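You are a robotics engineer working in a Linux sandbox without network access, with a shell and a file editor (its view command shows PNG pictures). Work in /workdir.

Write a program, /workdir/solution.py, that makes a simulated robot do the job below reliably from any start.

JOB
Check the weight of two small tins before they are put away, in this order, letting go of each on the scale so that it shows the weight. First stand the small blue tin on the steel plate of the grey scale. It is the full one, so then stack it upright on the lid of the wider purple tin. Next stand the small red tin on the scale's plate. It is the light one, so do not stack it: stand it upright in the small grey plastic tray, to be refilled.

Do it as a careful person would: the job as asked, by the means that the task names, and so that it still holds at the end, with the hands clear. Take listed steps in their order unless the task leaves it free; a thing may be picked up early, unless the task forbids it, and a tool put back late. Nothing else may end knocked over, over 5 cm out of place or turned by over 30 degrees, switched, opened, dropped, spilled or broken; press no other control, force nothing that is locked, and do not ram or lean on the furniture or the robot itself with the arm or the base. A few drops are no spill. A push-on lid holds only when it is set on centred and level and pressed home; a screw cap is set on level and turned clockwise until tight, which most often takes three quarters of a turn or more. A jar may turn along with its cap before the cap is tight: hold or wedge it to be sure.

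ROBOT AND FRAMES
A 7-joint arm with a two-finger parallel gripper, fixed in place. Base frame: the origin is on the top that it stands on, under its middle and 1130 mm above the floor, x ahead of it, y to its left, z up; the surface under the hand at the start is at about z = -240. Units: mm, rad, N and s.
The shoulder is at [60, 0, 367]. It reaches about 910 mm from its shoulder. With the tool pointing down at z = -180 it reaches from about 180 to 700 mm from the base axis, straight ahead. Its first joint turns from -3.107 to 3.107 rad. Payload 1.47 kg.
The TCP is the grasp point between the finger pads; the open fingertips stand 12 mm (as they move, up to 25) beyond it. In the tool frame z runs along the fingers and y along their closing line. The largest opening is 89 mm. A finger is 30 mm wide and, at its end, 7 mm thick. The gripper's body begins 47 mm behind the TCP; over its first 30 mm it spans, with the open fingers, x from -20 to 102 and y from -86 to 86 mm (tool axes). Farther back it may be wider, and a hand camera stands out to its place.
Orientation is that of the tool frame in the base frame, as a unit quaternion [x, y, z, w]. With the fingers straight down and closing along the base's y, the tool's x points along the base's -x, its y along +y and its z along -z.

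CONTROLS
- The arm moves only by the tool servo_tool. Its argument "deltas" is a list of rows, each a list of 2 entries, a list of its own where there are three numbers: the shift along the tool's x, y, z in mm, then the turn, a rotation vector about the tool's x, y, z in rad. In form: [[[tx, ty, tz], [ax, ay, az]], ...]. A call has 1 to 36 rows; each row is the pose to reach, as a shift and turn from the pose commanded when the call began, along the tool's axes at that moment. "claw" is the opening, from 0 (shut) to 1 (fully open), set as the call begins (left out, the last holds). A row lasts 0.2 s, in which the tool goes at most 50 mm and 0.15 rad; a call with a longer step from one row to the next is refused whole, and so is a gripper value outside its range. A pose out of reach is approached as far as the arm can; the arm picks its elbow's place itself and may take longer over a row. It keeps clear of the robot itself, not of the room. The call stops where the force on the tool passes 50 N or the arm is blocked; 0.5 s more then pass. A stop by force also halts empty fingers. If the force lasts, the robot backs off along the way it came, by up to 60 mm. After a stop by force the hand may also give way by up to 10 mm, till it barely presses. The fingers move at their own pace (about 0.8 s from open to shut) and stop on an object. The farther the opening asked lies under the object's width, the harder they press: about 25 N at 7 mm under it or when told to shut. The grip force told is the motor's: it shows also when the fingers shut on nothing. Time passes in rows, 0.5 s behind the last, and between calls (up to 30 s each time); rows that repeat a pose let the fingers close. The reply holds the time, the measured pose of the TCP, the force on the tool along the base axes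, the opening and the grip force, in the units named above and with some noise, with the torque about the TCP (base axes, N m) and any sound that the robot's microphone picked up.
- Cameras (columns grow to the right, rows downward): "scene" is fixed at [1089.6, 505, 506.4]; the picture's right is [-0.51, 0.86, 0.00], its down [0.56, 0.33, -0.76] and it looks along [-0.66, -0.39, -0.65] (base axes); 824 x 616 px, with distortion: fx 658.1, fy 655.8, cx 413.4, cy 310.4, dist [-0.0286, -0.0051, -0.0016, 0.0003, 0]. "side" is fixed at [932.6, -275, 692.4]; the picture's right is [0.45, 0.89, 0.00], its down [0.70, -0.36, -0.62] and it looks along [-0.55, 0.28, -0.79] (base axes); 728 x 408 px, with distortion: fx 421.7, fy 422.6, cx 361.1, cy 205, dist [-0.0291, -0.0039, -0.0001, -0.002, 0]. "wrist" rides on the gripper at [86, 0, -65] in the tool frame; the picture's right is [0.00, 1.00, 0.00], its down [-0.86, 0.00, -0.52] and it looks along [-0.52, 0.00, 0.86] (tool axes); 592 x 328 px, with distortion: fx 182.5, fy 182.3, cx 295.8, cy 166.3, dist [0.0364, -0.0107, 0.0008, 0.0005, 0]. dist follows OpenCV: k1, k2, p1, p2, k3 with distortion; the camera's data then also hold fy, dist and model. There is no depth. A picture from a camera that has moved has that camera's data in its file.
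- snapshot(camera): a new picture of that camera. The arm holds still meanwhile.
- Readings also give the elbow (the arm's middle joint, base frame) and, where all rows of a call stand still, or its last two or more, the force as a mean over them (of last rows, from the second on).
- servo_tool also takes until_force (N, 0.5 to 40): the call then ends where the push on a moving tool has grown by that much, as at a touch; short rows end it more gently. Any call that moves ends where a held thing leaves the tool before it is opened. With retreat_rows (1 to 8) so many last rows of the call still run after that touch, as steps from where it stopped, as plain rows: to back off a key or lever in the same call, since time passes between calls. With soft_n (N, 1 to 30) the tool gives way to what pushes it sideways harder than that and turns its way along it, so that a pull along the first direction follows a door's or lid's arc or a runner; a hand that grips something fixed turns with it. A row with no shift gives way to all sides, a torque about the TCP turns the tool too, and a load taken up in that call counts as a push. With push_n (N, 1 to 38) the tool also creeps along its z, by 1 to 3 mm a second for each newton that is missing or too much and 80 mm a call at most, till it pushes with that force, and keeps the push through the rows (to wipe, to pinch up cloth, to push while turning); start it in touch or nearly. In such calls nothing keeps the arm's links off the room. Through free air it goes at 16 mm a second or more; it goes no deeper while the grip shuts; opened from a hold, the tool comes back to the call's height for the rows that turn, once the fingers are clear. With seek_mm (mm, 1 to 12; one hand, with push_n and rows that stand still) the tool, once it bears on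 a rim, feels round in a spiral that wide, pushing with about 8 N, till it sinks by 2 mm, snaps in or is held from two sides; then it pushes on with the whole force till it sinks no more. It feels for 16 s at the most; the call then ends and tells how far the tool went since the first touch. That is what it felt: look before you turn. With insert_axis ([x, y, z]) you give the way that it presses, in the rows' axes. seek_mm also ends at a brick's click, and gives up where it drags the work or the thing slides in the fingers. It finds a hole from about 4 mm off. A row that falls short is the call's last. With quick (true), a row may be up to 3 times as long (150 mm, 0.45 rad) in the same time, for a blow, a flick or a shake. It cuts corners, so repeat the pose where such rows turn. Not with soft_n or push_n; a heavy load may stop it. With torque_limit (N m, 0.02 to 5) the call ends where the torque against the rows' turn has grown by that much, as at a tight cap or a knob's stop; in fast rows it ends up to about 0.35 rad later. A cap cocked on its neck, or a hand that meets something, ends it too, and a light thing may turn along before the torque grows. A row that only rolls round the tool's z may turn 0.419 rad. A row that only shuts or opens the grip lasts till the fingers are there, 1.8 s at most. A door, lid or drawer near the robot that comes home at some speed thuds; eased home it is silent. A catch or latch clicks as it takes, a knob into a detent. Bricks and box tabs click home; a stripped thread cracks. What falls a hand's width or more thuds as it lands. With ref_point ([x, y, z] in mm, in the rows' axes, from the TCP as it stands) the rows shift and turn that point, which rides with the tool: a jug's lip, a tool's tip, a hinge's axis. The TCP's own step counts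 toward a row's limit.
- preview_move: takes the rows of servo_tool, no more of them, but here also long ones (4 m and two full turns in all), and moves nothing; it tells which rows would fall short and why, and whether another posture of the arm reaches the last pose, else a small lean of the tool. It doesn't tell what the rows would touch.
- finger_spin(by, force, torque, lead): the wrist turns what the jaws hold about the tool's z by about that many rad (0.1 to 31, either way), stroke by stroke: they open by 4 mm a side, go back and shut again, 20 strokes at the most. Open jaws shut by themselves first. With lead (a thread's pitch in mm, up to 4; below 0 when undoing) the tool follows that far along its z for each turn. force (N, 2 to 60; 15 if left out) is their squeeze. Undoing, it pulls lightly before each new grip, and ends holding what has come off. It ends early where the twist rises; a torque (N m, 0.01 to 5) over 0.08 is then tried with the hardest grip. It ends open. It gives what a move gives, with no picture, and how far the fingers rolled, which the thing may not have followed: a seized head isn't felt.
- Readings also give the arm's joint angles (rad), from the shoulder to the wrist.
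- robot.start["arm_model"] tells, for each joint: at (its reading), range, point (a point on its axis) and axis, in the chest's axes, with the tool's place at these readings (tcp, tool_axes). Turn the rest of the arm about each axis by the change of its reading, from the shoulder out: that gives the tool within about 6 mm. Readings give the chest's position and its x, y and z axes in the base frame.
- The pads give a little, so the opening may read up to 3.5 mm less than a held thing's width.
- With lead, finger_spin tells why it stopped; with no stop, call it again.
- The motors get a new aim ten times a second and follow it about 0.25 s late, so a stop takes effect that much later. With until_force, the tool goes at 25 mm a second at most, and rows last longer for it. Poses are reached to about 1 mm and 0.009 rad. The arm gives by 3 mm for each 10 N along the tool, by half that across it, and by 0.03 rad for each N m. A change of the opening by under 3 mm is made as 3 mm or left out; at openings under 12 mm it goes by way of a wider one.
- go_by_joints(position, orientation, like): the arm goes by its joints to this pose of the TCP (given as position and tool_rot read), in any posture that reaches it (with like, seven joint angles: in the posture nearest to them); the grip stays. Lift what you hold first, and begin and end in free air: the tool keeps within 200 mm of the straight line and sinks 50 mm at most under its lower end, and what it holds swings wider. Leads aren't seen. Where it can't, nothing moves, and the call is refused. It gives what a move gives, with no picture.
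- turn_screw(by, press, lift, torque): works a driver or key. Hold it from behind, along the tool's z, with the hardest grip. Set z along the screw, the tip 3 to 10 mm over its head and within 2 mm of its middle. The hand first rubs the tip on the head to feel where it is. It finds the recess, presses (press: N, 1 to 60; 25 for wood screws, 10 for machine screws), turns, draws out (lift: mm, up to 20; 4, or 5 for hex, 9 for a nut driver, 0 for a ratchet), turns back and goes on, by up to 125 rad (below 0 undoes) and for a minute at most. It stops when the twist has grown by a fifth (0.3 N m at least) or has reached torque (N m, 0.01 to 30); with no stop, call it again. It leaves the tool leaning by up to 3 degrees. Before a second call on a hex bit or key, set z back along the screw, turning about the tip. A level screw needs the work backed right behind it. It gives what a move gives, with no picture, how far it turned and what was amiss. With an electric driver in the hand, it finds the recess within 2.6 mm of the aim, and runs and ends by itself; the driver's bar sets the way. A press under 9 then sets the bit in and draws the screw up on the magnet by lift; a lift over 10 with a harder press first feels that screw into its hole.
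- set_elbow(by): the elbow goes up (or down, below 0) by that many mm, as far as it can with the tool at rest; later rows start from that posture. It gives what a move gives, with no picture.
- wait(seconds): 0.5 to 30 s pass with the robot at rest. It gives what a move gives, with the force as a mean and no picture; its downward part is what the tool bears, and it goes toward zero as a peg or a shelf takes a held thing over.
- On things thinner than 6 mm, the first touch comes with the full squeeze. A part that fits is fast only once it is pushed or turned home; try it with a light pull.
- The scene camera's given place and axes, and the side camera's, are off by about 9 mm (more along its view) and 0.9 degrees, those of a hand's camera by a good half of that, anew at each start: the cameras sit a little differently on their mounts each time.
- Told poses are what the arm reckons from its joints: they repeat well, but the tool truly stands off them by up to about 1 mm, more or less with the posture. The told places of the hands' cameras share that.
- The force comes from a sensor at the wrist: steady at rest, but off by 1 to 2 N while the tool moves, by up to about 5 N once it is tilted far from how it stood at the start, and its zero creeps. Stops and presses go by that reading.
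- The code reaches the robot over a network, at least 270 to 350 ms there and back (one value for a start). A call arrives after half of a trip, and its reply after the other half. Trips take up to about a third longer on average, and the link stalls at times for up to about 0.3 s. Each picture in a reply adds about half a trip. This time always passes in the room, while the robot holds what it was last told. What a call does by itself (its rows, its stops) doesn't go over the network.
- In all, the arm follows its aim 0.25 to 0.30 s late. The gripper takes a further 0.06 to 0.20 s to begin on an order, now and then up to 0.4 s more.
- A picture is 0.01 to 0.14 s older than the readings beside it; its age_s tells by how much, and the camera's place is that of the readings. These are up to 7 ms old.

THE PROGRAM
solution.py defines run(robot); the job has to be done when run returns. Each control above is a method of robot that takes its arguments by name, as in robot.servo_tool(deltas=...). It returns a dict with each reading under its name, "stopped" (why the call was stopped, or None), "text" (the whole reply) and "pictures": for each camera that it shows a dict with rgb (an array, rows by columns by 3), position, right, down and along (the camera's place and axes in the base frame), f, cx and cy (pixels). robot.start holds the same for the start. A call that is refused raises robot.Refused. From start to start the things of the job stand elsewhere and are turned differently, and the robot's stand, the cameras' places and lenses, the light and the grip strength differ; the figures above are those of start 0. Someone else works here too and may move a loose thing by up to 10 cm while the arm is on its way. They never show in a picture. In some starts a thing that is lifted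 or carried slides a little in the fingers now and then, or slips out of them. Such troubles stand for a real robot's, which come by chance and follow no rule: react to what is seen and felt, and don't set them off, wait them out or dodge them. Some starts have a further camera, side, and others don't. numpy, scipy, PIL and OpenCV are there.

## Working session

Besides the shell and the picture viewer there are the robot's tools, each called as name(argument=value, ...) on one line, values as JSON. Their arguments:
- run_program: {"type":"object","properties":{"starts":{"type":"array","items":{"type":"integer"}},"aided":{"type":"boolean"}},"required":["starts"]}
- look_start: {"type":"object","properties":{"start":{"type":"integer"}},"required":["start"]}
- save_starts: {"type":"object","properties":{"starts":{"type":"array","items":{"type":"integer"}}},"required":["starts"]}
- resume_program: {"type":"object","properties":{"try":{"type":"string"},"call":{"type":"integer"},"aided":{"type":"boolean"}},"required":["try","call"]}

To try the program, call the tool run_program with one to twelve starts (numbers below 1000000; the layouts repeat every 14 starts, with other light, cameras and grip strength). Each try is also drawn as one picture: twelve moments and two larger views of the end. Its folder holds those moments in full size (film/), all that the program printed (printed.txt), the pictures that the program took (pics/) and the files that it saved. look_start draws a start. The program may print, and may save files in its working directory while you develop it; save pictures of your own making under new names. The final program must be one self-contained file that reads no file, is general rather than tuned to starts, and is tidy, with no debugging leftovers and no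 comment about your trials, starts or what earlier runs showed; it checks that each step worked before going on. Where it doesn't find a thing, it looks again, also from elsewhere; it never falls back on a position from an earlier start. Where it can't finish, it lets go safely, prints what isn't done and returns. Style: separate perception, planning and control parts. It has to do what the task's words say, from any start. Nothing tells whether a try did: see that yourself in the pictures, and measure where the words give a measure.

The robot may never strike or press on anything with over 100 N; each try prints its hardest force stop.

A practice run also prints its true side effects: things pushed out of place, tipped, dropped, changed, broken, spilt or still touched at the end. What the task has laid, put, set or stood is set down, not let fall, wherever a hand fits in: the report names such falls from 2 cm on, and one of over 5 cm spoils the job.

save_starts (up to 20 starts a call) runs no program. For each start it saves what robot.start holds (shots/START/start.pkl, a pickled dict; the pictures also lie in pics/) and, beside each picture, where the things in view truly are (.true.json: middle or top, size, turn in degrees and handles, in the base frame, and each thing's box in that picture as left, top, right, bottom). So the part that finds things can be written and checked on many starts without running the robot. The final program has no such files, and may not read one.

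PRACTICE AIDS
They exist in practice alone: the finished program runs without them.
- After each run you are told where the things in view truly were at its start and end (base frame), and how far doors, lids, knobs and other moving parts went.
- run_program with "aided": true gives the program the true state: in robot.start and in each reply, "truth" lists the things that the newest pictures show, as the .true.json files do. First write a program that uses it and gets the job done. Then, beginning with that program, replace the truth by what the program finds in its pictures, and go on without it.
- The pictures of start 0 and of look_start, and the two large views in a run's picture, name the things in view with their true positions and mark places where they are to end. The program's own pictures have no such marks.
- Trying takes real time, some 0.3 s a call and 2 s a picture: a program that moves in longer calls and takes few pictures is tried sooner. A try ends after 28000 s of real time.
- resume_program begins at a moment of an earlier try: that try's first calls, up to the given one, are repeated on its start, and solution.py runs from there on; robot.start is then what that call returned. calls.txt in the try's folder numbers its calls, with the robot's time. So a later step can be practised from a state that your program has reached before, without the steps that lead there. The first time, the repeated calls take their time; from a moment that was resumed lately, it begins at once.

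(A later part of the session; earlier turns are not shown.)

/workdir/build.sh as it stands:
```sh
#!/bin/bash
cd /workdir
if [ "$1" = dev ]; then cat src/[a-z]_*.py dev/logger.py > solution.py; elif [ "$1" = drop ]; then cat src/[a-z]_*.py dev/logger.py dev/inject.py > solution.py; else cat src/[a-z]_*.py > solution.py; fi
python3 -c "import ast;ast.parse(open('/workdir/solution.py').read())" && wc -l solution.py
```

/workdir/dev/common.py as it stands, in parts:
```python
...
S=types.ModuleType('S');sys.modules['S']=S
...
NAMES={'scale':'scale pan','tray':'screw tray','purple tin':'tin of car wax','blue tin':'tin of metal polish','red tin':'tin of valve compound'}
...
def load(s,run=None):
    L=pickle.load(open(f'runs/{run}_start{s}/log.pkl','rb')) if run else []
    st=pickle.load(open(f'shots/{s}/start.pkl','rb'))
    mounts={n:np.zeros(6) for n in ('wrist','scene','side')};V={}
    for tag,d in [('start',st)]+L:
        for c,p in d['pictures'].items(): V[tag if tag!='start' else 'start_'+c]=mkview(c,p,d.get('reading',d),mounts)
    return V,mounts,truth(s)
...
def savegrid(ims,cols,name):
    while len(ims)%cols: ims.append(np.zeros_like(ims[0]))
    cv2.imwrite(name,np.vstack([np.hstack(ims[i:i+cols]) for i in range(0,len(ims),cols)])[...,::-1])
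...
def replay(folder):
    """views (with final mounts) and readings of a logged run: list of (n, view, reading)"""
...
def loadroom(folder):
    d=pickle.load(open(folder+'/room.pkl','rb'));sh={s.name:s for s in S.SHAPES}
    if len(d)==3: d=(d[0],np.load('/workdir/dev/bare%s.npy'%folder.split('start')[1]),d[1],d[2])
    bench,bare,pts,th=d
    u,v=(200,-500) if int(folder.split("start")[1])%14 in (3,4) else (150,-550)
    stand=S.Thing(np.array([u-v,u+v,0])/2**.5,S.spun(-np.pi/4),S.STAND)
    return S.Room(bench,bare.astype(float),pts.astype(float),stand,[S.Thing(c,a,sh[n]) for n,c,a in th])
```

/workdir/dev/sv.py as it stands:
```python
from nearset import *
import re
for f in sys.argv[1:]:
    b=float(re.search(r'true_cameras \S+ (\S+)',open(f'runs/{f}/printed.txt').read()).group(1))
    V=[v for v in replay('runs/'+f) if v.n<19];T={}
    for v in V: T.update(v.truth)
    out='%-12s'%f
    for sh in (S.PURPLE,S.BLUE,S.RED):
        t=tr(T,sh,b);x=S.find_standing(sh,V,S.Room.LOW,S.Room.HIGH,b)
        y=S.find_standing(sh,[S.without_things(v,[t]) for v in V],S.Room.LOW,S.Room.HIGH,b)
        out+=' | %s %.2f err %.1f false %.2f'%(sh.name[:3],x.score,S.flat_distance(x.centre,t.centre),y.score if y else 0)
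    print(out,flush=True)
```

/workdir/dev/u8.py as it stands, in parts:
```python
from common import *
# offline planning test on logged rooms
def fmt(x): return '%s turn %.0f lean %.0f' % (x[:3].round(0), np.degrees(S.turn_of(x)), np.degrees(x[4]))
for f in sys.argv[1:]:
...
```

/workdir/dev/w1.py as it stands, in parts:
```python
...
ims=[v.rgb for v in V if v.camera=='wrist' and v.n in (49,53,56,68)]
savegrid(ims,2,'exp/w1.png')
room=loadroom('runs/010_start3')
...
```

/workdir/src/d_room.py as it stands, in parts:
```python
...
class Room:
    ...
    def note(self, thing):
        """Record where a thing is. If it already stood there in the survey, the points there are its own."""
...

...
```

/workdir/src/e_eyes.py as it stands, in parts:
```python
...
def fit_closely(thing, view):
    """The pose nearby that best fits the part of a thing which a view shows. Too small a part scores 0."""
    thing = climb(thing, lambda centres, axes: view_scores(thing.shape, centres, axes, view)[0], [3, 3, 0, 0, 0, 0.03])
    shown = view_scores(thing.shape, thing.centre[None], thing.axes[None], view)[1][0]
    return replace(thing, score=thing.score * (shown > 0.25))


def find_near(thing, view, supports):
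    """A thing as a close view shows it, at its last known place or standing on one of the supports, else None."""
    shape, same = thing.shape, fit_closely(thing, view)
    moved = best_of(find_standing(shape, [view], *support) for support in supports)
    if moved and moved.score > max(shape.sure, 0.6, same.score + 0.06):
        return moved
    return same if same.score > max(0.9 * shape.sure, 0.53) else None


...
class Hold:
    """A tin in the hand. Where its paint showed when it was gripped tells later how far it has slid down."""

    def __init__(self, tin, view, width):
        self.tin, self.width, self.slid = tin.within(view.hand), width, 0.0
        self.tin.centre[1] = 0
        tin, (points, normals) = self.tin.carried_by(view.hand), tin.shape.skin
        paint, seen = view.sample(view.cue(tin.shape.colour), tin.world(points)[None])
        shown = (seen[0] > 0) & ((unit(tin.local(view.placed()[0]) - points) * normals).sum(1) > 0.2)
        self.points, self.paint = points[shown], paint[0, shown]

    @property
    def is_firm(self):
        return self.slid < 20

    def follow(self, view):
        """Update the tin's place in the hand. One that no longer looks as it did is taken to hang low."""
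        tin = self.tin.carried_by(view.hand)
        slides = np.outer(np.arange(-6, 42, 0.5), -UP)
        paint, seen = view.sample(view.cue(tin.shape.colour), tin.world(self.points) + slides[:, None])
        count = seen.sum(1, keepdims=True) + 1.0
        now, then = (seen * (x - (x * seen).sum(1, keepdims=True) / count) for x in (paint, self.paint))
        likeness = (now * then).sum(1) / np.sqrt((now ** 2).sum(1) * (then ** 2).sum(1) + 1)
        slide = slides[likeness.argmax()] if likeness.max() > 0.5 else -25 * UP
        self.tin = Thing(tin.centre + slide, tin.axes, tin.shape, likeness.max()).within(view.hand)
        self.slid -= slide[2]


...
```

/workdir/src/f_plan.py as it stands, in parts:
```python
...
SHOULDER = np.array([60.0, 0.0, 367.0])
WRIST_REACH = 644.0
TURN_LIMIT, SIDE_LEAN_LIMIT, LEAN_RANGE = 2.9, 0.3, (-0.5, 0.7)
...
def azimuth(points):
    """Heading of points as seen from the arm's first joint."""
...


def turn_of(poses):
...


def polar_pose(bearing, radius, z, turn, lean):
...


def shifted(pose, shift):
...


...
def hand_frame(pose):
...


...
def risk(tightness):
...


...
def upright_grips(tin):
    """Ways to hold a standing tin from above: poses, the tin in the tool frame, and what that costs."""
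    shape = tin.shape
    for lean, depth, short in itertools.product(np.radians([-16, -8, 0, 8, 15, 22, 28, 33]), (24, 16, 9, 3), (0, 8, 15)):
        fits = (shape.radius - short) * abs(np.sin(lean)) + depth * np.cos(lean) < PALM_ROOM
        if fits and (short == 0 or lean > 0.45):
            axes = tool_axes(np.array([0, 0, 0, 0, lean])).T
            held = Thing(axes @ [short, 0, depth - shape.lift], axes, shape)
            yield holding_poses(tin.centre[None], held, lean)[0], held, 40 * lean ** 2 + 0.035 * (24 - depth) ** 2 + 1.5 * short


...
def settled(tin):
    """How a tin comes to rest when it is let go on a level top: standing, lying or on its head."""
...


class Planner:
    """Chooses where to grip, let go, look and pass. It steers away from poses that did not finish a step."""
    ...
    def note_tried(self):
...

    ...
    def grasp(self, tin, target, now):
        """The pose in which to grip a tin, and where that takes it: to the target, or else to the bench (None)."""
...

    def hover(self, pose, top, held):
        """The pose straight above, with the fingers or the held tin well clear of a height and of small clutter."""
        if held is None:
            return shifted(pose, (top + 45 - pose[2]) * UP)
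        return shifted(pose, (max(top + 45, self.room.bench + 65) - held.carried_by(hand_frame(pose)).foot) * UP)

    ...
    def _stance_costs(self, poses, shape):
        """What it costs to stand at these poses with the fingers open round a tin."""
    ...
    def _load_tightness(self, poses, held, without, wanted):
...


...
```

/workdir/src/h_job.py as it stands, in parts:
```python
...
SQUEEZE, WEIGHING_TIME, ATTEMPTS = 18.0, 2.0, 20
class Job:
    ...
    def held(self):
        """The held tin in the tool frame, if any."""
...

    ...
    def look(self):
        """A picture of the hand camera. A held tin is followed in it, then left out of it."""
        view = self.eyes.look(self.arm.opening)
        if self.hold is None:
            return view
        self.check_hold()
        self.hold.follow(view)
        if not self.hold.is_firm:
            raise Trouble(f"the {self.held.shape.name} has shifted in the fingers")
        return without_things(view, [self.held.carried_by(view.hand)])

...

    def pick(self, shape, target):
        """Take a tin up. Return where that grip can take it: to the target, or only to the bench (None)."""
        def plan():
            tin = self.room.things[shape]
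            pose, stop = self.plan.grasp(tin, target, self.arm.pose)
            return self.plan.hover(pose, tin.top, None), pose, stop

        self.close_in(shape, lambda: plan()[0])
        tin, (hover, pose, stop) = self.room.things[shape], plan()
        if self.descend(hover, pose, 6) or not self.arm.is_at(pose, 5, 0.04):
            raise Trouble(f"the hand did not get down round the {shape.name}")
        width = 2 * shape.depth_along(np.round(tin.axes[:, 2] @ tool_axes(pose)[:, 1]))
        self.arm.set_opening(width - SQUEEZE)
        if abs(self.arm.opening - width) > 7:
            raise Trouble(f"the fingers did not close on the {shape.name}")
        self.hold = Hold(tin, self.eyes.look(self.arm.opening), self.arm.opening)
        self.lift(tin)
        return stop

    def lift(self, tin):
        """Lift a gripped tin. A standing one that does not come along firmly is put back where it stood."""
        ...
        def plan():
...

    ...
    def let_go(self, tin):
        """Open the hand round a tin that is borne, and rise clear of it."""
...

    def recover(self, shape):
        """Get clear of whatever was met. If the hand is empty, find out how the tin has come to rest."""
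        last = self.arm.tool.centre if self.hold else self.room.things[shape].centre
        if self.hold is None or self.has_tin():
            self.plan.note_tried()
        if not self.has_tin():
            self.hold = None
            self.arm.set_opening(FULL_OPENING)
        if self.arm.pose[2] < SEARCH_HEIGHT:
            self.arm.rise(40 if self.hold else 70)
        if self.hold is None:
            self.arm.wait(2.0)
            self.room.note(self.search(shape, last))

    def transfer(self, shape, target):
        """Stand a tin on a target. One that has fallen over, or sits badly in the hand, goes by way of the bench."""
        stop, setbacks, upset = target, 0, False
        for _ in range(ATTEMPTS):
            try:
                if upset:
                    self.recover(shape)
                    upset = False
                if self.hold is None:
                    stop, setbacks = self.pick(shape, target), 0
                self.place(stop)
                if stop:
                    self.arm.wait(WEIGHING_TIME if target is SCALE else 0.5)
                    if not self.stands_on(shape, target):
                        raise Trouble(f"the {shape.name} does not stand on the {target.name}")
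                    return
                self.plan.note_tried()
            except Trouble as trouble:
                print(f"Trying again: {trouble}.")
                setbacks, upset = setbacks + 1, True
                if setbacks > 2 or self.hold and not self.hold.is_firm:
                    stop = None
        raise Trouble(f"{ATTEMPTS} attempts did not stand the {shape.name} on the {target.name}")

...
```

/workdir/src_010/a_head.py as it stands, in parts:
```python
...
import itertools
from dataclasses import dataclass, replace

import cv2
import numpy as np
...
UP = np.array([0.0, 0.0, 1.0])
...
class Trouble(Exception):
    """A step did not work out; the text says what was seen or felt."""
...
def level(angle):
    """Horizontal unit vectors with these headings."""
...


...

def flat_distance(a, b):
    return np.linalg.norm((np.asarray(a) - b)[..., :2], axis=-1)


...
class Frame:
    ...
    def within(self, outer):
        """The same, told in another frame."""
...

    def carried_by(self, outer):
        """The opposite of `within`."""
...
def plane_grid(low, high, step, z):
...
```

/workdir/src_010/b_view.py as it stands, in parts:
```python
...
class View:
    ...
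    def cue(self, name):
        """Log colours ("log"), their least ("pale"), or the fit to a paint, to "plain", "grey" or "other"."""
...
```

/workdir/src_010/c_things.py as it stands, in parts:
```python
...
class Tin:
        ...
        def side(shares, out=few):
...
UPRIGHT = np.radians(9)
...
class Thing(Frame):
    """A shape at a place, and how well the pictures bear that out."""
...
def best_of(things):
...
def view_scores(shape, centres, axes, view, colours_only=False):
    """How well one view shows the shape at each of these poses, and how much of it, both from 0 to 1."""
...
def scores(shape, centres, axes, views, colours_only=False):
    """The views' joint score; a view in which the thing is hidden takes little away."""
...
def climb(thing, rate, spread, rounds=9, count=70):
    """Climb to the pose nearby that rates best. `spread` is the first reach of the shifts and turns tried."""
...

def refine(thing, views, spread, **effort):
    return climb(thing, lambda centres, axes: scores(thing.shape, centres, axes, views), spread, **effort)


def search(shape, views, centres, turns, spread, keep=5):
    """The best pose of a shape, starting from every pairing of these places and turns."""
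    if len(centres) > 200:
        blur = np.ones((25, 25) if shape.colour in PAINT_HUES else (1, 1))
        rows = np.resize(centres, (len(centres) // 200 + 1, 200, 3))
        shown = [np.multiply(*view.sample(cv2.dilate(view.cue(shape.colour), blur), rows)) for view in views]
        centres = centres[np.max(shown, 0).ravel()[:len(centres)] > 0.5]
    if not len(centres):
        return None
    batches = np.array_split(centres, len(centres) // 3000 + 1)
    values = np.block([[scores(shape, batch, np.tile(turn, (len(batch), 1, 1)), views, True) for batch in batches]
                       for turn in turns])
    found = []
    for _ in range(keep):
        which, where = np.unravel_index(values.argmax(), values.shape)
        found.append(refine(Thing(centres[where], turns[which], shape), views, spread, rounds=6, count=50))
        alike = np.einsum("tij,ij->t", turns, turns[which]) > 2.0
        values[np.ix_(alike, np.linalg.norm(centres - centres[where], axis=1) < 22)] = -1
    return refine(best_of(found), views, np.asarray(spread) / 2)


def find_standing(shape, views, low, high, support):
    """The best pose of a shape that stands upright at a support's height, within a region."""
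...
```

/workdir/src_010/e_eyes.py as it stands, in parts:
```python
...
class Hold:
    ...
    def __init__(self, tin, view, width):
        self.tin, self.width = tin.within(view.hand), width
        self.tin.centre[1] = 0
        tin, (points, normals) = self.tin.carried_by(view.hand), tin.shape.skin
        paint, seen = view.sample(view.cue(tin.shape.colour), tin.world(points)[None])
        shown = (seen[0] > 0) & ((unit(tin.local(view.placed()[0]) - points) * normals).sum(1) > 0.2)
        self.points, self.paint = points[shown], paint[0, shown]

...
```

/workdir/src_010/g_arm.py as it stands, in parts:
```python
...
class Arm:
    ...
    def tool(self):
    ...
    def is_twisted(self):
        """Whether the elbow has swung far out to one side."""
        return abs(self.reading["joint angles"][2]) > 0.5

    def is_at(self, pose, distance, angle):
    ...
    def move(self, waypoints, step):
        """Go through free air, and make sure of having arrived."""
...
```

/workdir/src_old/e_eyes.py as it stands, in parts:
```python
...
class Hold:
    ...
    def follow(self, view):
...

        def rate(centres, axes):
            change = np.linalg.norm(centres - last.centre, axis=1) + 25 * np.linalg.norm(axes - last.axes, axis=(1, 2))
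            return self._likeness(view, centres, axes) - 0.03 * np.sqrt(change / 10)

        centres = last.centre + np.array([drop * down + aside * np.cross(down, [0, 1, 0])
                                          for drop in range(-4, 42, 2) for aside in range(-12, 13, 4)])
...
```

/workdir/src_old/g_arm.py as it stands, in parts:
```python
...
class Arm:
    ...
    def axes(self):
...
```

```bash
cd /workdir && cat > dev/w5.py <<'E'
from common import *
f=sys.argv[1];sh={s.name[:3]:s for s in S.SHAPES}[sys.argv[2]];ns=list(map(int,sys.argv[3].split(',')))
room=loadroom('runs/'+f);T={};ims=[]
for v in replay('runs/'+f):
    T.update(v.truth)
    if v.camera!='wrist' or v.n not in ns: continue
    t=S.Thing(np.array(T[NAMES[sh.name]]['centre'],float),np.eye(3),sh)
    g=S.fit_closely(t,v);row=[]
    for p in sh.patches:
        old=sh.patches;sh.patches=[p];row.append('%s %.2f'%(p.cue,S.view_scores(sh,g.centre[None],g.axes[None],v)[0][0]));sh.patches=old
    m=S.find_standing(sh,[v],t.centre-130,t.centre+130,t.foot)
    print(v.n,t.centre,g.centre,'%.2f'%g.score,row,m and (m.centre,round(m.score,2)))
    c=(v.cue(sh.colour)*255).astype(np.uint8);ims+= [v.rgb,np.dstack([c,(v.cue('grey')*255).astype(np.uint8),v.valid*120])]
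savegrid(ims,2,'exp/w1.png')
E
python3 dev/w5.py 011_start1 blu 78,97,169
```

```text
78 [ 464.  253. -210.] [ 463.86  252.62 -210.  ] 0.74 ['blue 0.59', 'grey 0.99', 'fall 0.67', 'blue 1.03', 'line 0.45', 'plain 0.50', 'grey 1.02', 'step 0.75'] (array([ 463.35,  252.65, -210.  ]), 0.72)
97 [ 471.  249. -210.] [ 469.65  249.64 -210.  ] 0.72 ['blue 0.75', 'grey 0.82', 'fall 0.61', 'blue 1.03', 'line 0.34', 'plain 0.50', 'grey 0.99', 'step 0.69'] (array([ 462.49,  257.95, -210.  ]), 0.56)
169 [ 428.   33. -160.] [ 418.88   27.6  -160.  ] 0.46 ['blue 0.09', 'grey 0.67', 'fall 0.44', 'blue 0.71', 'line 0.30', 'plain 0.50', 'grey 0.83', 'step 0.63'] (array([ 422.12,   23.85, -160.  ]), 0.47)
```

View /workdir/exp/w1.png

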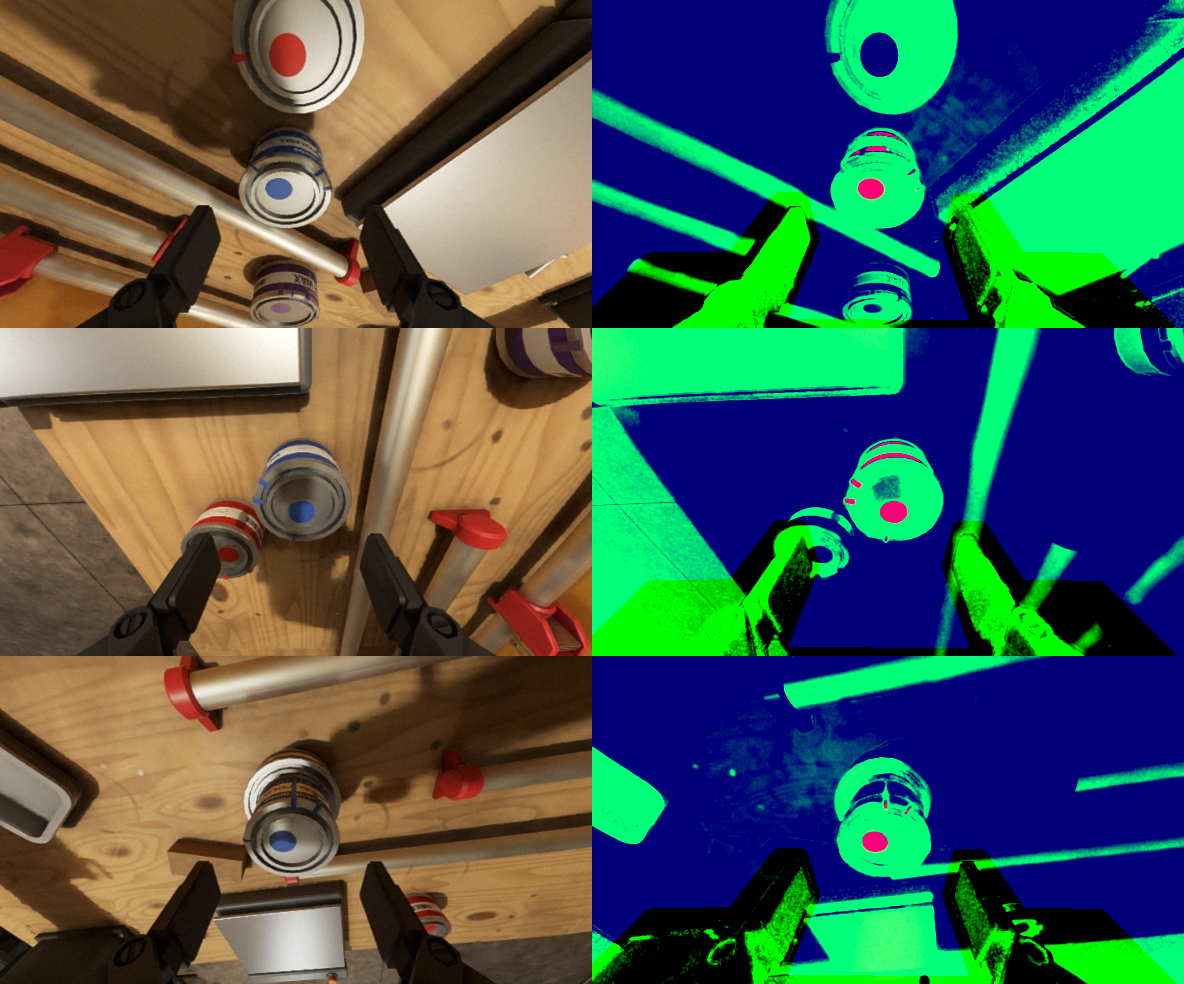

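```bash
cd /workdir && cat > dev/w6.py <<'E'
from common import *
for f in sys.argv[1:]:
    log,_=pickle.load(open('runs/'+f+'/log.pkl','rb'));o=[]
    for n,(name,k,r) in enumerate(log):
        q=r.get('joint angles')
        if q is None or name=='snapshot' or 'claw' in k: continue
        if abs(q[2])>0.5 or abs(q[4])>0.8 or q[5]<-0.45: o.append('%d(%.1f %.1f %.1f)'%(n,q[2],q[4],q[5]))
    print(f,len(log),' '.join(o))
E
python3 dev/w6.py 008_start{0,6,7,8,9,11} 010_start{3,4,5,13} 011_start{2,10,12}
```

```text
008_start0 101 9(-0.7 0.2 0.6) 17(-1.0 0.4 0.6) 19(-0.6 0.5 0.3) 21(-0.6 0.6 0.5) 23(-0.5 0.6 0.5) 51(0.1 0.2 -0.5) 97(-0.1 -0.1 -0.6)
008_start6 198 0(0.8 -0.7 0.9) 1(0.9 -0.6 1.1) 9(-0.7 0.2 0.6) 17(-1.0 0.5 0.6) 19(-0.5 0.5 0.3) 21(-0.5 0.6 0.5) 58(0.2 0.3 -0.5) 79(0.2 0.3 -0.5) 112(0.2 0.3 -0.6) 178(-0.2 -0.2 -0.6) 187(-0.1 -0.2 -0.5)
008_start7 163 0(-1.0 0.6 0.6) 1(-1.8 0.4 0.8) 9(-0.7 0.2 0.6) 17(-1.0 0.4 0.6) 19(-0.6 0.5 0.3) 21(-0.5 0.6 0.5) 23(-0.5 0.6 0.6) 51(0.1 0.2 -0.5) 143(-0.1 -0.2 -0.6)
008_start8 113 0(0.9 -0.9 1.0) 1(1.1 -0.7 1.2) 9(-0.7 0.2 0.6) 17(-1.0 0.5 0.6) 91(0.1 0.1 -0.6)
008_start9 130 0(-1.0 0.7 0.6) 1(-1.8 0.4 0.8) 9(-0.7 0.2 0.6) 17(-1.0 0.5 0.6) 21(-0.5 0.6 0.5) 50(0.3 0.6 -0.6) 66(0.1 0.2 -0.5) 91(0.5 -1.0 1.1) 92(0.3 -1.8 0.3) 94(0.3 -1.7 0.3) 96(0.3 -2.1 0.4) 97(0.3 -2.1 0.4) 98(0.3 -2.1 0.4) 99(0.3 -2.1 0.4) 101(0.3 -1.6 0.3) 103(0.3 -1.6 0.3) 105(0.3 -1.6 0.3) 106(0.3 -1.6 0.3) 108(0.9 -0.6 0.9) 110(-0.1 -0.1 -0.6)
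008_start11 101 9(-0.7 0.2 0.6) 17(-1.0 0.4 0.6) 19(-1.2 -0.8 0.2) 21(-2.2 -0.7 0.3) 23(-2.3 -0.8 0.4) 25(-2.1 -0.8 0.3) 27(-2.2 -0.7 0.9) 55(-0.2 -0.3 -0.5) 97(-0.1 -0.1 -0.6)
010_start3 333 9(-0.7 0.2 0.6) 17(-1.0 0.5 0.6) 19(-0.7 0.4 0.2) 21(-0.6 0.6 0.3) 23(-0.6 0.6 0.4) 25(-0.5 0.6 0.3) 27(-0.6 0.4 0.8) 54(-0.3 -0.3 -0.6) 55(-0.3 -0.3 -0.7) 88(-0.3 -0.5 -0.5) 89(-0.3 -0.5 -0.5) 94(-0.5 -0.9 -0.6) 96(-0.4 -1.0 -0.4) 97(-0.4 -0.9 -0.5) 98(-0.4 -1.0 -0.4) 99(-0.5 -1.3 -0.5) 101(-0.5 -1.1 -0.6) 102(-0.5 -1.1 -0.5) 103(-0.5 -1.2 -0.5) 104(0.4 -1.0 0.4) 105(0.4 -1.0 0.4) 107(0.4 -1.0 0.4) 108(0.8 -0.6 0.9) 112(-0.3 -0.4 -0.5) 122(-0.3 -0.3 -0.7) 207(-0.2 -0.3 -0.5) 219(-0.3 -0.2 -0.7) 243(-0.3 -0.3 -0.7) 255(-0.3 -0.4 -0.6) 265(-0.4 -0.4 -0.7) 276(-0.4 -0.1 -0.9) 277(-0.3 -0.1 -0.9) 279(-0.3 -0.1 -0.9)
010_start4 84 9(-0.7 0.2 0.6) 17(-1.0 0.4 0.6)
010_start5 86 0(0.8 -0.7 0.9) 1(0.9 -0.6 1.1) 9(-0.7 0.2 0.6) 17(-1.0 0.5 0.6) 19(-0.6 0.5 0.2) 21(-0.6 0.6 0.4) 23(-0.5 0.6 0.5) 25(-0.5 0.5 0.3) 27(-0.6 0.4 0.8)
010_start13 90 9(-0.7 0.2 0.6) 17(-1.0 0.4 0.6) 19(-0.5 0.5 0.3) 21(-0.5 0.6 0.4)
011_start2 216 9(-0.7 0.2 0.6) 17(-1.0 0.5 0.6) 19(-0.7 0.4 0.2) 21(-0.6 0.6 0.4) 23(-0.6 0.6 0.4) 25(-0.6 0.6 0.3) 27(-0.6 0.4 0.8) 77(-0.0 -0.0 -0.5) 83(-0.0 -0.0 -0.6) 93(-0.1 0.0 -0.7) 95(-0.0 0.0 -0.7) 97(-0.1 -0.2 -0.5) 99(-0.1 -0.1 -0.6) 102(-0.1 -0.2 -0.5) 116(-0.0 -0.1 -0.7) 118(-0.0 -0.1 -0.6) 119(-0.0 -0.1 -0.6) 121(-0.0 -0.1 -0.5) 122(-0.0 -0.1 -0.5) 181(0.0 0.0 -0.5) 189(-0.0 -0.0 -1.0) 190(-0.0 0.0 -1.0) 191(0.0 -0.0 -1.0) 193(0.0 -0.0 -1.0)
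011_start10 222 0(-1.0 0.7 0.6) 1(-1.8 0.4 0.8) 9(-0.7 0.2 0.6) 17(-1.0 0.4 0.6) 19(-1.2 -0.4 0.2) 21(-0.8 0.7 0.3) 23(-0.8 0.7 0.4) 25(-0.8 0.6 0.3) 27(-0.7 0.5 0.9) 163(-0.0 -0.0 -0.5) 173(-0.1 0.1 -0.6) 185(0.3 -1.0 0.4) 186(0.3 -1.1 0.3) 187(0.3 -1.1 0.3) 189(0.3 -1.0 0.3) 190(0.8 -0.6 0.9) 200(-0.1 -0.0 -1.0) 201(-0.0 0.0 -1.0) 203(-0.0 -0.0 -1.0)
011_start12 334 0(-1.1 1.1 1.1) 1(-1.2 0.9 1.3) 9(-0.7 0.2 0.6) 17(-1.0 0.4 0.6) 19(-0.5 0.5 0.3) 21(-0.5 0.6 0.4) 73(0.2 0.4 -0.5) 83(-0.2 0.8 0.3) 84(-0.2 0.8 0.3) 87(-0.6 0.4 0.8) 91(-0.0 -0.0 -0.5) 101(-0.1 -0.0 -0.7) 111(0.0 0.0 -1.0) 112(0.0 0.0 -1.0) 114(0.0 0.0 -1.0) 144(0.0 0.1 -0.6) 156(-0.0 -0.0 -0.7) 167(0.4 -0.9 0.6) 169(0.4 -0.9 0.7) 170(0.4 -0.9 0.6) 172(0.5 -0.8 0.7) 173(0.5 -0.8 0.7) 175(0.6 -1.0 0.7) 177(0.6 -0.9 0.8) 180(0.6 -1.0 0.8) 181(0.6 -1.0 0.8) 182(1.0 -0.7 1.0) 275(0.3 0.4 -0.5) 287(0.5 0.1 -1.0) 288(0.5 0.0 -0.9) 290(0.5 0.1 -1.0) 306(0.4 0.5 -0.6) 330(0.2 0.8 -0.2)
```

```bash
cd /workdir && rm -rf src_011 && cp -r src src_011 && python3 - <<'E'
def sub(f,a,b):
    s=open(f).read(); assert s.count(a)==1,(f,a,s.count(a)); open(f,'w').write(s.replace(a,b))
c,e,p,j,g='src/c_things.py','src/e_eyes.py','src/f_plan.py','src/h_job.py','src/g_arm.py'
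sub(c,'''def refine(thing, views, spread, **effort):
    return climb(thing, lambda centres, axes: scores(thing.shape, centres, axes, views), spread, **effort)
''','''def scan(thing, rate):
    """Move to the place on a fine grid nearby that rates best. A tin's stripes give false peaks beside the true one."""
    centres = thing.centre + plane_grid((-16, -16), (17, 17), 2, 0).reshape(-1, 3)
    return replace(thing, centre=centres[rate(centres, np.tile(thing.axes, (len(centres), 1, 1))).argmax()])


def refine(thing, views, spread, **effort):
    return climb(thing, partial(scores, thing.shape, views=views), spread, **effort)
''')
sub(c,'    return refine(best_of(found), views, np.asarray(spread) / 2)\n','    return refine(scan(best_of(found), partial(scores, shape, views=views)), views, np.asarray(spread) / 2)\n')
sub('src/a_head.py','from dataclasses import dataclass, replace\n','from dataclasses import dataclass, replace\nfrom functools import partial\n')
sub(e,'''    thing = climb(thing, lambda centres, axes: view_scores(thing.shape, centres, axes, view)[0], [3, 3, 0, 0, 0, 0.03])
''','''    def rate(centres, axes):
        return view_scores(thing.shape, centres, axes, view)[0]

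    thing = climb(scan(thing, rate), rate, [2, 2, 0, 0, 0, 0.03])
''')
sub(e,'''        self.tin, self.width, self.slid = tin.within(view.hand), width, 0.0
''','''        self.tin, self.width = tin.within(view.hand), width
        self.slid, self.has_turned = 0.0, False
''')
sub(e,'''    @property
    def is_firm(self):
        return self.slid < 20

''','')
sub(e,'''One that no longer looks as it did is taken to hang low."""''','''One that no longer looks as it did is taken to hang low and askew."""''')
sub(e,'''        slide = slides[likeness.argmax()] if likeness.max() > 0.5 else -25 * UP
''','''        self.has_turned = likeness.max() < 0.5
        slide = -25 * UP if self.has_turned else slides[likeness.argmax()]
''')
sub(j,'''        if not self.hold.is_firm:
            raise Trouble(f"the {self.held.shape.name} has shifted in the fingers")''','''        if self.hold.has_turned:
            raise Trouble(f"the {self.held.shape.name} has turned in the fingers")''')
sub(j,'''        if not self.hold.is_firm:
            self.arm.feel''','''        if self.hold.slid > 20:
            self.arm.feel''')
sub(j,'''                if setbacks > 2 or self.hold and not self.hold.is_firm:
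                    stop = None
        raise Trouble(f"{ATTEMPTS} attempts did not stand the {shape.name} on the {target.name}")''','''                if setbacks > 2 or self.hold and self.hold.has_turned:
                    stop = None
                if setbacks > 8:
                    break
        raise Trouble(f"no attempt stood the {shape.name} on the {target.name}")''')
sub(j,'''                self.plan.note_tried()
            except''','''                if self.room.things[shape].tilt > UPRIGHT:
                    self.plan.note_tried()
            except''')
sub(j,'''    def pick(self, shape, target):
        """Take a tin up. Return where that grip can take it: to the target, or only to the bench (None)."""
''','''    def pick(self, shape, target):
        """Take a tin up. Return where that grip can take it: to the target, or only to the bench (None).

        A tin that only the fingertips reach is first slid nearer and gripped anew.
        """
        tin, stop = self.grip(shape, target)
        if tin.tilt < UPRIGHT and flat_distance(tin.centre, self.arm.tool.centre) > 12:
            self.arm.move([self.plan.drawn_in(self.arm.pose, self.held)], 8)
            self.let_go(self.held.carried_by(self.arm.tool))
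            tin, stop = self.grip(shape, target)
        self.lift(tin)
        return stop

    def grip(self, shape, target):
        """Close the fingers on a tin; return the tin, and where the grip can take it."""
''')
sub(j,'''        self.lift(tin)
        return stop

    def lift''','''        return tin, stop

    def lift''')
sub(p,'(24, 16, 9, 3), (0, 8, 15)):','(24, 16, 9, 3), (0, 8, 15, 22, 29)):')
sub(p,'WRIST_REACH = 644.0','WRIST_REACH = 645.0')
sub(p,'''    def hover(self''','''    def drawn_in(self, pose, held):
        """The pose to which a tin that stands far off is slid towards the arm."""
        ways = np.concatenate([-way * level(azimuth(pose) + np.linspace(-0.9, 0.9, 7)) for way in (65, 45, 25)])
        poses = pose + np.c_[ways + UP, np.zeros((len(ways), 2))]
        cramped = risk(self._load_tightness(shifted(poses, 20 * UP), held, [held.shape], 18))
        return poses[np.argmin(cramped + self._stance_costs(poses, held.shape) + flat_distance(poses, SHOULDER))]

    def hover(self''')
sub(g,'''        """Whether the elbow has swung far out to one side."""
        return abs(self.reading["joint angles"][2]) > 0.5
''','''        """Whether the elbow has swung far out to one side, or the wrist has rolled over or is about to."""
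        swing, _, roll, bend = self.reading["joint angles"][2:6]
        return abs(swing) > (0.5 if bend > 0 else 0.3) or abs(roll) > 0.9
''')
E
cat > dev/w7.py <<'E'
from common import *
def fmt(x): return '%s turn %.0f lean %.0f' % (x[:3].round(0), np.degrees(S.turn_of(x)), np.degrees(x[4]))
room=loadroom('runs/011_start3');P=S.Planner(room);b=room.bench
room.note(S.Thing(room.things[S.PURPLE].centre+55*S.UP,np.eye(3),S.BLUE))
for c in [(602,468),(608,474),(614,480),(620,485),(560,540),(760,-60),(780,-40)]:
    tin=S.Thing(np.r_[c,b+25],np.eye(3),S.RED);room.things[S.RED]=tin
    try:
        g,stop=P.grasp(tin,S.SCALE,S.polar_pose(0,550,170,0,.3));held=tin.within(S.hand_frame(g));d=P.drawn_in(g,held)
        t2=held.carried_by(S.hand_frame(d));room.things[S.RED]=t2;g2,_=P.grasp(S.settled(t2),S.SCALE,d)
        print(c,'r%.0f'%S.flat_distance(tin.centre,S.SHOULDER),fmt(g),'short %.0f d%.0f'%(S.flat_distance(g,tin.centre),tin.top-g[2]),'->',fmt(d),'then',fmt(g2),'short %.0f d%.0f'%(S.flat_distance(g2,t2.centre),tin.top-g2[2]))
    except S.Trouble as e: print(c,'r%.0f'%S.flat_distance(tin.centre,S.SHOULDER),e)
E
python3 dev/w7.py; python3 dev/w5.py 011_start1 blu 78,97,169 | cut -c1-70,170-260; python3 dev/near3.py 010_start4 010_start5 010_start13 011_start3 011_start12 011_start1 011_start10 011_start2
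```

```text
78 [ 464.  253. -210.] [ 463.42  252.78 -210.  ] 0.76 ['blue 0.66', 'g463.35,  252.65, -210.  ]), 0.72)
97 [ 471.  249. -210.] [ 469.66  249.66 -210.  ] 0.71 ['blue 0.75', 'g469.2 ,  249.19, -210.  ]), 0.71)
169 [ 428.   33. -160.] [ 418.98   27.36 -160.  ] 0.47 ['blue 0.09', ' 422.12,   23.85, -160.  ]), 0.47)
010_start4 |blu  n5 min 0.76 err 1 false 0.58 |pur  n3 min 0.68 err 1 false 0.25 |red  n4 min 0.68 err 2 false 0.52 |sca  n6 min 0.79 err 2 false 0.44 |tra  n2 min 0.81 err 1 false 0.31
010_start5 |blu  n5 min 0.63 err 1 false 0.49 |pur  n3 min 0.60 err 3 false 0.29 |red  n4 min 0.67 err 1 false 0.51 |red~ n1 min 0.74 err 2 false 0.34 |sca  n6 min 0.74 err 3 false 0.19 |tra  n2 min 0.73 err 1 false 0.00
010_start13 |blu  n5 min 0.72 err 1 false 0.51 |pur  n3 min 0.63 err 1 false 0.30 |red  n5 min 0.67 err 3 false 0.51 |red~ n1 min 0.57 err 8 false 0.35 |sca  n7 min 0.79 err 2 false 0.47 |tra  n2 min 0.79 err 0 false 0.00
011_start3 |blu  n9 min 0.65 err 2 false 0.49 |pur  n2 min 0.68 err 2 false 0.31 |red  n1 min 0.71 err 2 false 0.39 |red~ n3 min 0.62 err 1 false 0.42 |sca  n5 min 0.77 err 1 false 0.30 |sca~ n1 min 0.89 err 2 false 0.00
011_start12 |blu  n8 min 0.71 err 2 false 0.50 |pur  n3 min 0.70 err 2 false 0.22 |red  n10 min 0.74 err 2 false 0.50 |red~ n2 min 0.76 err 1 false 0.39 miss [51] |sca  n6 min 0.82 err 2 false 0.43 |sca~ n2 min 0.91 err 2 false 0.48 |tra  n2 min 0.84 err 1 false 0.00
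011_start1 |blu  n8 min 0.53 err 3 false 0.42 miss [169] |pur  n2 min 0.63 err 1 false 0.22 |red  n4 min 0.71 err 2 false 0.39 |red~ n5 min 0.69 err 3 false 0.41 |sca  n6 min 0.83 err 3 false 0.49
011_start10 |blu  n7 min 0.71 err 2 false 0.49 |blu~ n1 min 0.74 err 1 false 0.20 |pur  n3 min 0.63 err 1 false 0.23 |red  n6 min 0.73 err 2 false 0.51 |red~ n3 min 0.77 err 3 false 0.37 |sca  n6 min 0.78 err 2 false 0.22 |tra  n2 min 0.82 err 1 false 0.00
011_start2 |blu  n8 min 0.71 err 2 false 0.52 |pur  n3 min 0.69 err 1 false 0.28 |red  n7 min 0.72 err 2 false 0.52 |red~ n3 min 0.73 err 4 false 0.37 |sca  n6 min 0.79 err 3 false 0.35 |sca~ n1 min 0.87 err 4 false 0.00 |tra  n2 min 0.82 err 1 false 0.46Traceback (most recent call last):
  File "/workdir/dev/w7.py", line 8, in <module>
    g,stop=P.grasp(tin,S.SCALE,S.polar_pose(0,550,170,0,.3));held=tin.within(S.hand_frame(g));d=P.drawn_in(g,held)
                                                                                                ~~~~~~~~~~^^^^^^^^
  File "solution", line 1102, in drawn_in
  File "solution", line 62, in flat_distance
ValueError: operands could not be broadcast together with shapes (21,5) (3,) 
```

```bash
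cd /workdir && sed -i 's/+ flat_distance(poses, SHOULDER))\]/+ flat_distance(poses[:, :3], SHOULDER))]/' src/f_plan.py && sed -i 's/max(0.9 \* shape.sure, 0.53)/max(0.9 * shape.sure, 0.56)/' src/e_eyes.py && python3 dev/w7.py && cat dev/sv.py | head -20
```

```text
Traceback (most recent call last):
  File "/workdir/dev/w7.py", line 10, in <module>
    print(c,'r%.0f'%S.flat_distance(tin.centre,S.SHOULDER),fmt(g),'short %.0f d%.0f'%(S.flat_distance(g,tin.centre),tin.top-g[2]),'->',fmt(d),'then',fmt(g2),'short %.0f d%.0f'%(S.flat_distance(g2,t2.centre),tin.top-g2[2]))
                                                                                      ~~~~~~~~~~~~~~~^^^^^^^^^^^^^^
  File "solution", line 62, in flat_distance
ValueError: operands could not be broadcast together with shapes (5,) (3,) 
```

```bash
cd /workdir && python3 - <<'E'
def sub(f,a,b):
    s=open(f).read(); assert s.count(a)==1,(f,a,s.count(a)); open(f,'w').write(s.replace(a,b))
sub('src/a_head.py','    return np.linalg.norm((np.asarray(a) - b)[..., :2], axis=-1)','    return np.linalg.norm(np.asarray(a)[..., :2] - b[..., :2], axis=-1)')
sub('src/a_head.py','def flat_distance(a, b):','def flat_distance(a, b=np.zeros(2)):')
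sub('src/f_plan.py','flat_distance(poses[:, :3], SHOULDER)','flat_distance(poses, SHOULDER)')
import re,glob
for f in glob.glob('src/*.py'):
    s=open(f).read(); t=re.sub(r'flat_distance\((\w+), 0\)',r'flat_distance(\1)',s); open(f,'w').write(t)
for f in glob.glob('dev/*.py'):
    s=open(f).read(); t=re.sub(r'flat_distance\((\w+), ?0\)',r'flat_distance(\1)',s); open(f,'w').write(t)
E
grep -n "flat_distance(" src/*.py | sed -e 's/.*\(flat_distance([^)]*)\).*/\1/' | sort | uniq -c; python3 dev/w7.py
```

```text
      1 flat_distance(a, b=np.zeros(2)
      1 flat_distance(centres, SHOULDER)
      1 flat_distance(disc)
      1 flat_distance(eye, SHOULDER)
      2 flat_distance(local)
      1 flat_distance(other.centre, thing.centre)
      1 flat_distance(point, SHOULDER)
      1 flat_distance(poses, SHOULDER)
      1 flat_distance(roomy, under)
      1 flat_distance(tin.centre, self.arm.tool.centre)
      1 flat_distance(way[1:], way[:-1])
(602, 468) r716 [ 585.  454. -200.] turn 0 lean 28 short 22 d9 -> [ 526.  428. -199.] turn -2 lean 28 then [ 542.  442. -214.] turn 0 lean 15 short 0 d23
(608, 474) r725 [ 586.  455. -200.] turn 0 lean 33 short 29 d9 -> [ 527.  429. -199.] turn -2 lean 33 then [ 548.  448. -214.] turn 0 lean 22 short 0 d23
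(614, 480) r733 [ 592.  461. -194.] turn 0 lean 33 short 29 d3 -> [ 533.  435. -193.] turn -2 lean 33 then [ 554.  454. -214.] turn 0 lean 22 short 0 d23
(620, 485) r741 no clear grip of the red tin was found
(560, 540) r736 [ 540.  519. -194.] turn 0 lean 33 short 29 d3 -> [ 496.  471. -193.] turn 0 lean 33 then [ 516.  492. -214.] turn 0 lean 22 short 0 d23
(760, -60) r703 no clear grip of the red tin was found
(780, -40) r721 [ 753.  -29. -194.] turn -21 lean 28 short 29 d3 -> [ 688.  -26. -193.] turn -21 lean 28 then [ 715.  -37. -214.] turn 10 lean 15 short 0 d23
```

```bash
cd /workdir && sed -i 's/0.035 \* (24 - depth) \*\* 2 + 1.5 \* short/0.035 * (24 - depth) ** 2 + 0.12 * short ** 2/' src/f_plan.py && python3 dev/w7.py && ./build.sh dev && echo "WRIST_REACH = 634.0" >> solution.py && python3 dev/u8.py 010_start3 010_start4 008_start9 008_start8 | cut -c1-120
```

```text
(602, 468) r716 [ 596.  463. -194.] turn 0 lean 33 short 8 d3 -> [ 536.  437. -193.] turn -2 lean 33 then [ 542.  442. -214.] turn 0 lean 15 short 0 d23
(608, 474) r725 [ 591.  460. -194.] turn 0 lean 33 short 22 d3 -> [ 532.  434. -193.] turn -2 lean 33 then [ 548.  448. -214.] turn 0 lean 22 short 0 d23
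(614, 480) r733 [ 592.  461. -194.] turn 0 lean 33 short 29 d3 -> [ 533.  435. -193.] turn -2 lean 33 then [ 554.  454. -214.] turn 0 lean 22 short 0 d23
(620, 485) r741 no clear grip of the red tin was found
(560, 540) r736 [ 540.  519. -194.] turn 0 lean 33 short 29 d3 -> [ 496.  471. -193.] turn 0 lean 33 then [ 516.  492. -214.] turn 0 lean 22 short 0 d23
(760, -60) r703 no clear grip of the red tin was found
(780, -40) r721 [ 753.  -29. -194.] turn -21 lean 28 short 29 d3 -> [ 688.  -26. -193.] turn -21 lean 28 then [ 715.  -37. -214.] turn 10 lean 15 short 0 d23
1666 solution.py
== 010_start3 101284 155
Traceback (most recent call last):
  File "/workdir/dev/u8.py", line 13, in <module>
    p=P.path(a,vp,73,held);t3=time.time()
  File "solution", line 1127, in path
  File "solution", line 62, in flat_distance
TypeError: list indices must be integers or slices, not tuple
```

run_program(starts=[3,17], aided=true)

```text
start 3: the program ran to its end; ended at 69 s after 26 calls; force stops 0; side effects: none; picture: runs/012_start3/film.png
truly, at the start (base frame, mm): tin of metal polish middle [462.0, 449.0, -210.0], turned 7.0 degrees; scale pan top [672.0, 262.0, -194.0], turned 135.0 degrees; tin of car wax middle [403.0, 120.0, -215.0], turned -135.0 degrees; tin of valve compound middle [602.0, 468.0, -215.0], turned 63.0 degrees; screw tray top [571.0, -218.0, -236.0], turned -20.0 degrees; middle pipe clamp tail stop middle [124.0, 251.0, -198.0], slid to 0.0 (shut 0.0, open 540.0)
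truly, at the end (base frame, mm): tin of metal polish middle [462.0, 449.0, -210.0], turned 7.0 degrees; scale pan top [672.0, 262.0, -194.0], turned 135.0 degrees; tin of car wax middle [403.0, 120.0, -215.0], turned -135.0 degrees; tin of valve compound middle [602.0, 468.0, -215.0], turned 63.0 degrees; screw tray top [571.0, -218.0, -236.0], turned -20.0 degrees; lathe mandrel middle [713.0, -305.0, 50.0], turned to 0.0 degrees (shut 0.0, open 360.0); lathe speed dial middle [515.0, -408.0, 10.0], turned to 0.0 degrees (shut 0.0, open 180.0); hex nut middle [226.0, -198.0, 5.0], turned -135.0 degrees; screw tray middle [571.0, -218.0, -225.0], turned -20.0 degrees; hex nut middle [191.0, -163.0, 5.0], turned -135.0 degrees; lathe switch middle [475.0, -390.0, -178.0], turned to -0.0 degrees (shut 0.0, open 50.0); tailstock crank middle [985.0, -33.0, 61.0], turned to 0.0 degrees (shut 0.0, open 1440.0); sanding blank middle [587.0, 64.0, -225.0], turned -65.0 degrees
truly, parts that move: middle pipe clamp tail stop slides from 0 (shut) to 540 (open) mm: 0 at the start, 0 to 0 on the way, 0 at the end; tare button slides from 0 (shut) to 6 (open) mm: -0 at the start, -0 to -0 on the way, -0 at the end; scale plate slides from 0 (shut) to 8 (open) mm: 0.4 at the start, 0.4 to 0.4 on the way, 0.4 at the end; tailstock crank turns from 0 (shut) to 1440 (open) degrees: 0 at the start, 0 to 0 on the way, 0 at the end; lathe mandrel turns from 0 (shut) to 360 (open) degrees: 0 at the start, 0 to 0 on the way, 0 at the end; lathe speed dial turns from 0 (shut) to 180 (open) degrees: 0 at the start, 0 to 0 on the way, 0 at the end; lathe switch turns from 0 (shut) to 50 (open) degrees: -0 at the start, -0 to -0 on the way, -0 at the end

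start 17: the program ran to its end; ended at 66 s after 26 calls; force stops 0; side effects: none; picture: runs/012_start17/film.png
truly, at the start (base frame, mm): tin of metal polish middle [462.0, 449.0, -210.0], turned 7.0 degrees; scale pan top [672.0, 262.0, -194.0], turned 135.0 degrees; tin of car wax middle [403.0, 120.0, -215.0], turned -135.0 degrees; tin of valve compound middle [602.0, 468.0, -215.0], turned 63.0 degrees; screw tray top [571.0, -218.0, -236.0], turned -20.0 degrees; lathe mandrel middle [713.0, -305.0, 50.0], turned to 0.0 degrees (shut 0.0, open 360.0); lathe speed dial middle [515.0, -408.0, 10.0], turned to 0.0 degrees (shut 0.0, open 180.0); lathe switch middle [475.0, -390.0, -178.0], turned to -0.0 degrees (shut 0.0, open 50.0); screw tray middle [571.0, -218.0, -225.0], turned -20.0 degrees; hex nut middle [226.0, -198.0, 5.0], turned -135.0 degrees; hex nut middle [191.0, -163.0, 5.0], turned -135.0 degrees
truly, at the end (base frame, mm): tin of metal polish middle [462.0, 449.0, -210.0], turned 7.0 degrees; scale pan top [672.0, 262.0, -194.0], turned 135.0 degrees; tin of car wax middle [403.0, 120.0, -215.0], turned -135.0 degrees; tin of valve compound middle [602.0, 468.0, -215.0], turned 63.0 degrees; screw tray top [571.0, -218.0, -236.0], turned -20.0 degrees; lathe mandrel middle [713.0, -305.0, 50.0], turned to 0.0 degrees (shut 0.0, open 360.0); lathe speed dial middle [515.0, -408.0, 10.0], turned to 0.0 degrees (shut 0.0, open 180.0); hex nut middle [226.0, -198.0, 5.0], turned -135.0 degrees; screw tray middle [571.0, -218.0, -225.0], turned -20.0 degrees; hex nut middle [191.0, -163.0, 5.0], turned -135.0 degrees; lathe switch middle [475.0, -390.0, -178.0], turned to -0.0 degrees (shut 0.0, open 50.0);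 tailstock crank middle [985.0, -33.0, 61.0], turned to 0.0 degrees (shut 0.0, open 1440.0); sanding blank middle [587.0, 64.0, -225.0], turned -65.0 degrees
truly, parts that move: lathe mandrel turns from 0 (shut) to 360 (open) degrees: 0 at the start, 0 to 0 on the way, 0 at the end; lathe speed dial turns from 0 (shut) to 180 (open) degrees: 0 at the start, 0 to 0 on the way, 0 at the end; lathe switch turns from 0 (shut) to 50 (open) degrees: -0 at the start, -0 to -0 on the way, -0 at the end; tare button slides from 0 (shut) to 6 (open) mm: -0 at the start, -0 to -0 on the way, -0 at the end; scale plate slides from 0 (shut) to 8 (open) mm: 0.4 at the start, 0.4 to 0.4 on the way, 0.4 at the end; tailstock crank turns from 0 (shut) to 1440 (open) degrees: 0 at the start, 0 to 0 on the way, 0 at the end
```

```bash
cd /workdir && sed -i 's/np.asarray(a)\[..., :2\] - b\[..., :2\]/np.asarray(a)[..., :2] - np.asarray(b)[..., :2]/; s/def flat_distance(a, b=np.zeros(2)):/def flat_distance(a, b=(0, 0)):/' src/a_head.py && python3 dev/u8.py 010_start3 010_start4 008_start9 008_start8 | cut -c1-120 && python3 dev/u9.py 010_start3 && ./build.sh dev && echo "WRIST_REACH = 634.0" >> solution.py; python3 -m pyflakes solution.py 2>&1 | head
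```

```text
== 010_start3 101284 155
blue scale [ 462.  449. -205.] turn 0 lean 0 d24 t0.00 -> [ 648.  236. -159.] turn 0 lean 0 t0.00 off [ 0. 34.] back 0 v
blue purpl [ 648.  236. -159.] turn 0 lean 0 d24 t0.00 -> [ 403.  120. -155.] turn 0 lean 0 t0.00 off [0. 0.] back 50 vi
red  scale [ 591.  458. -194.] turn 0 lean 33 d3 t0.00 -> [ 634.  231. -148.] turn 0 lean 33 t0.00 off [ 0. 34.] back 0 
red  tray [ 648.  236. -154.] turn 80 lean -8 d9 t0.00 -> [ 572. -218. -196.] turn 80 lean -8 t0.02 off [0. 0.] back 0 v
== 010_start4 124488 126
blue scale [ 412.  502. -205.] turn 0 lean 0 d24 t0.00 -> [ 647.  238. -159.] turn 0 lean 0 t0.00 off [ 0. 34.] back 0 v
blue purpl [ 647.  238. -159.] turn 0 lean 0 d24 t0.00 -> [ 401.  122. -155.] turn 0 lean 0 t0.00 off [0. 0.] back 50 vi
red  scale [ 577.  456. -200.] turn 0 lean 28 d9 t0.00 -> [ 640.  235. -154.] turn 0 lean 28 t0.00 off [ 0. 34.] back 0 
red  tray [ 647.  238. -169.] turn 10 lean 8 d24 t0.00 -> [ 690.  -38. -211.] turn 10 lean 8 t0.08 off [0. 0.] back 0 vi
== 008_start9 124919 84
blue scale [ 477.  341. -206.] turn 0 lean 0 d24 t0.00 -> [ 654.  190. -160.] turn 0 lean 0 t0.00 off [13. 13.] back 0 v
blue purpl [ 654.  190. -160.] turn -30 lean 0 d24 t0.00 -> [ 404.   48. -152.] turn -30 lean -7 t0.00 off [0. 0.] back 
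red  scale [ 599.  415. -208.] turn 0 lean 28 d16 t0.00 -> [ 654.  190. -162.] turn 0 lean 28 t0.00 off [13. 13.] back 0
red  tray [ 654.  190. -162.] turn -160 lean -8 d16 t0.00 -> [ 674. -196. -204.] turn -160 lean -8 t0.13 off [0. 0.] bac
== 008_start8 114426 70
blue scale [ 514.  465. -197.] turn -10 lean 8 d16 t0.00 -> [ 653.  191. -151.] turn -10 lean 8 t0.00 off [13. 13.] back
blue purpl [ 653.  191. -159.] turn 0 lean 0 d24 t0.00 -> [ 441.   24. -155.] turn 0 lean 0 t0.00 off [0. 0.] back 50 vi
red  scale [ 429.  519. -215.] turn 0 lean 8 d24 t0.00 -> [ 653.  191. -169.] turn 0 lean 8 t0.00 off [13. 13.] back 0 v
red  tray [ 653.  191. -154.] turn 0 lean 22 d9 t0.00 -> [ 740.  -51. -196.] turn 10 lean 22 t0.07 off [ 8. -0.] back 0 
010_start3 11212122 X221X22X 112122X2 22121222 
1666 solution.py
python3.13: No module named pyflakes
```

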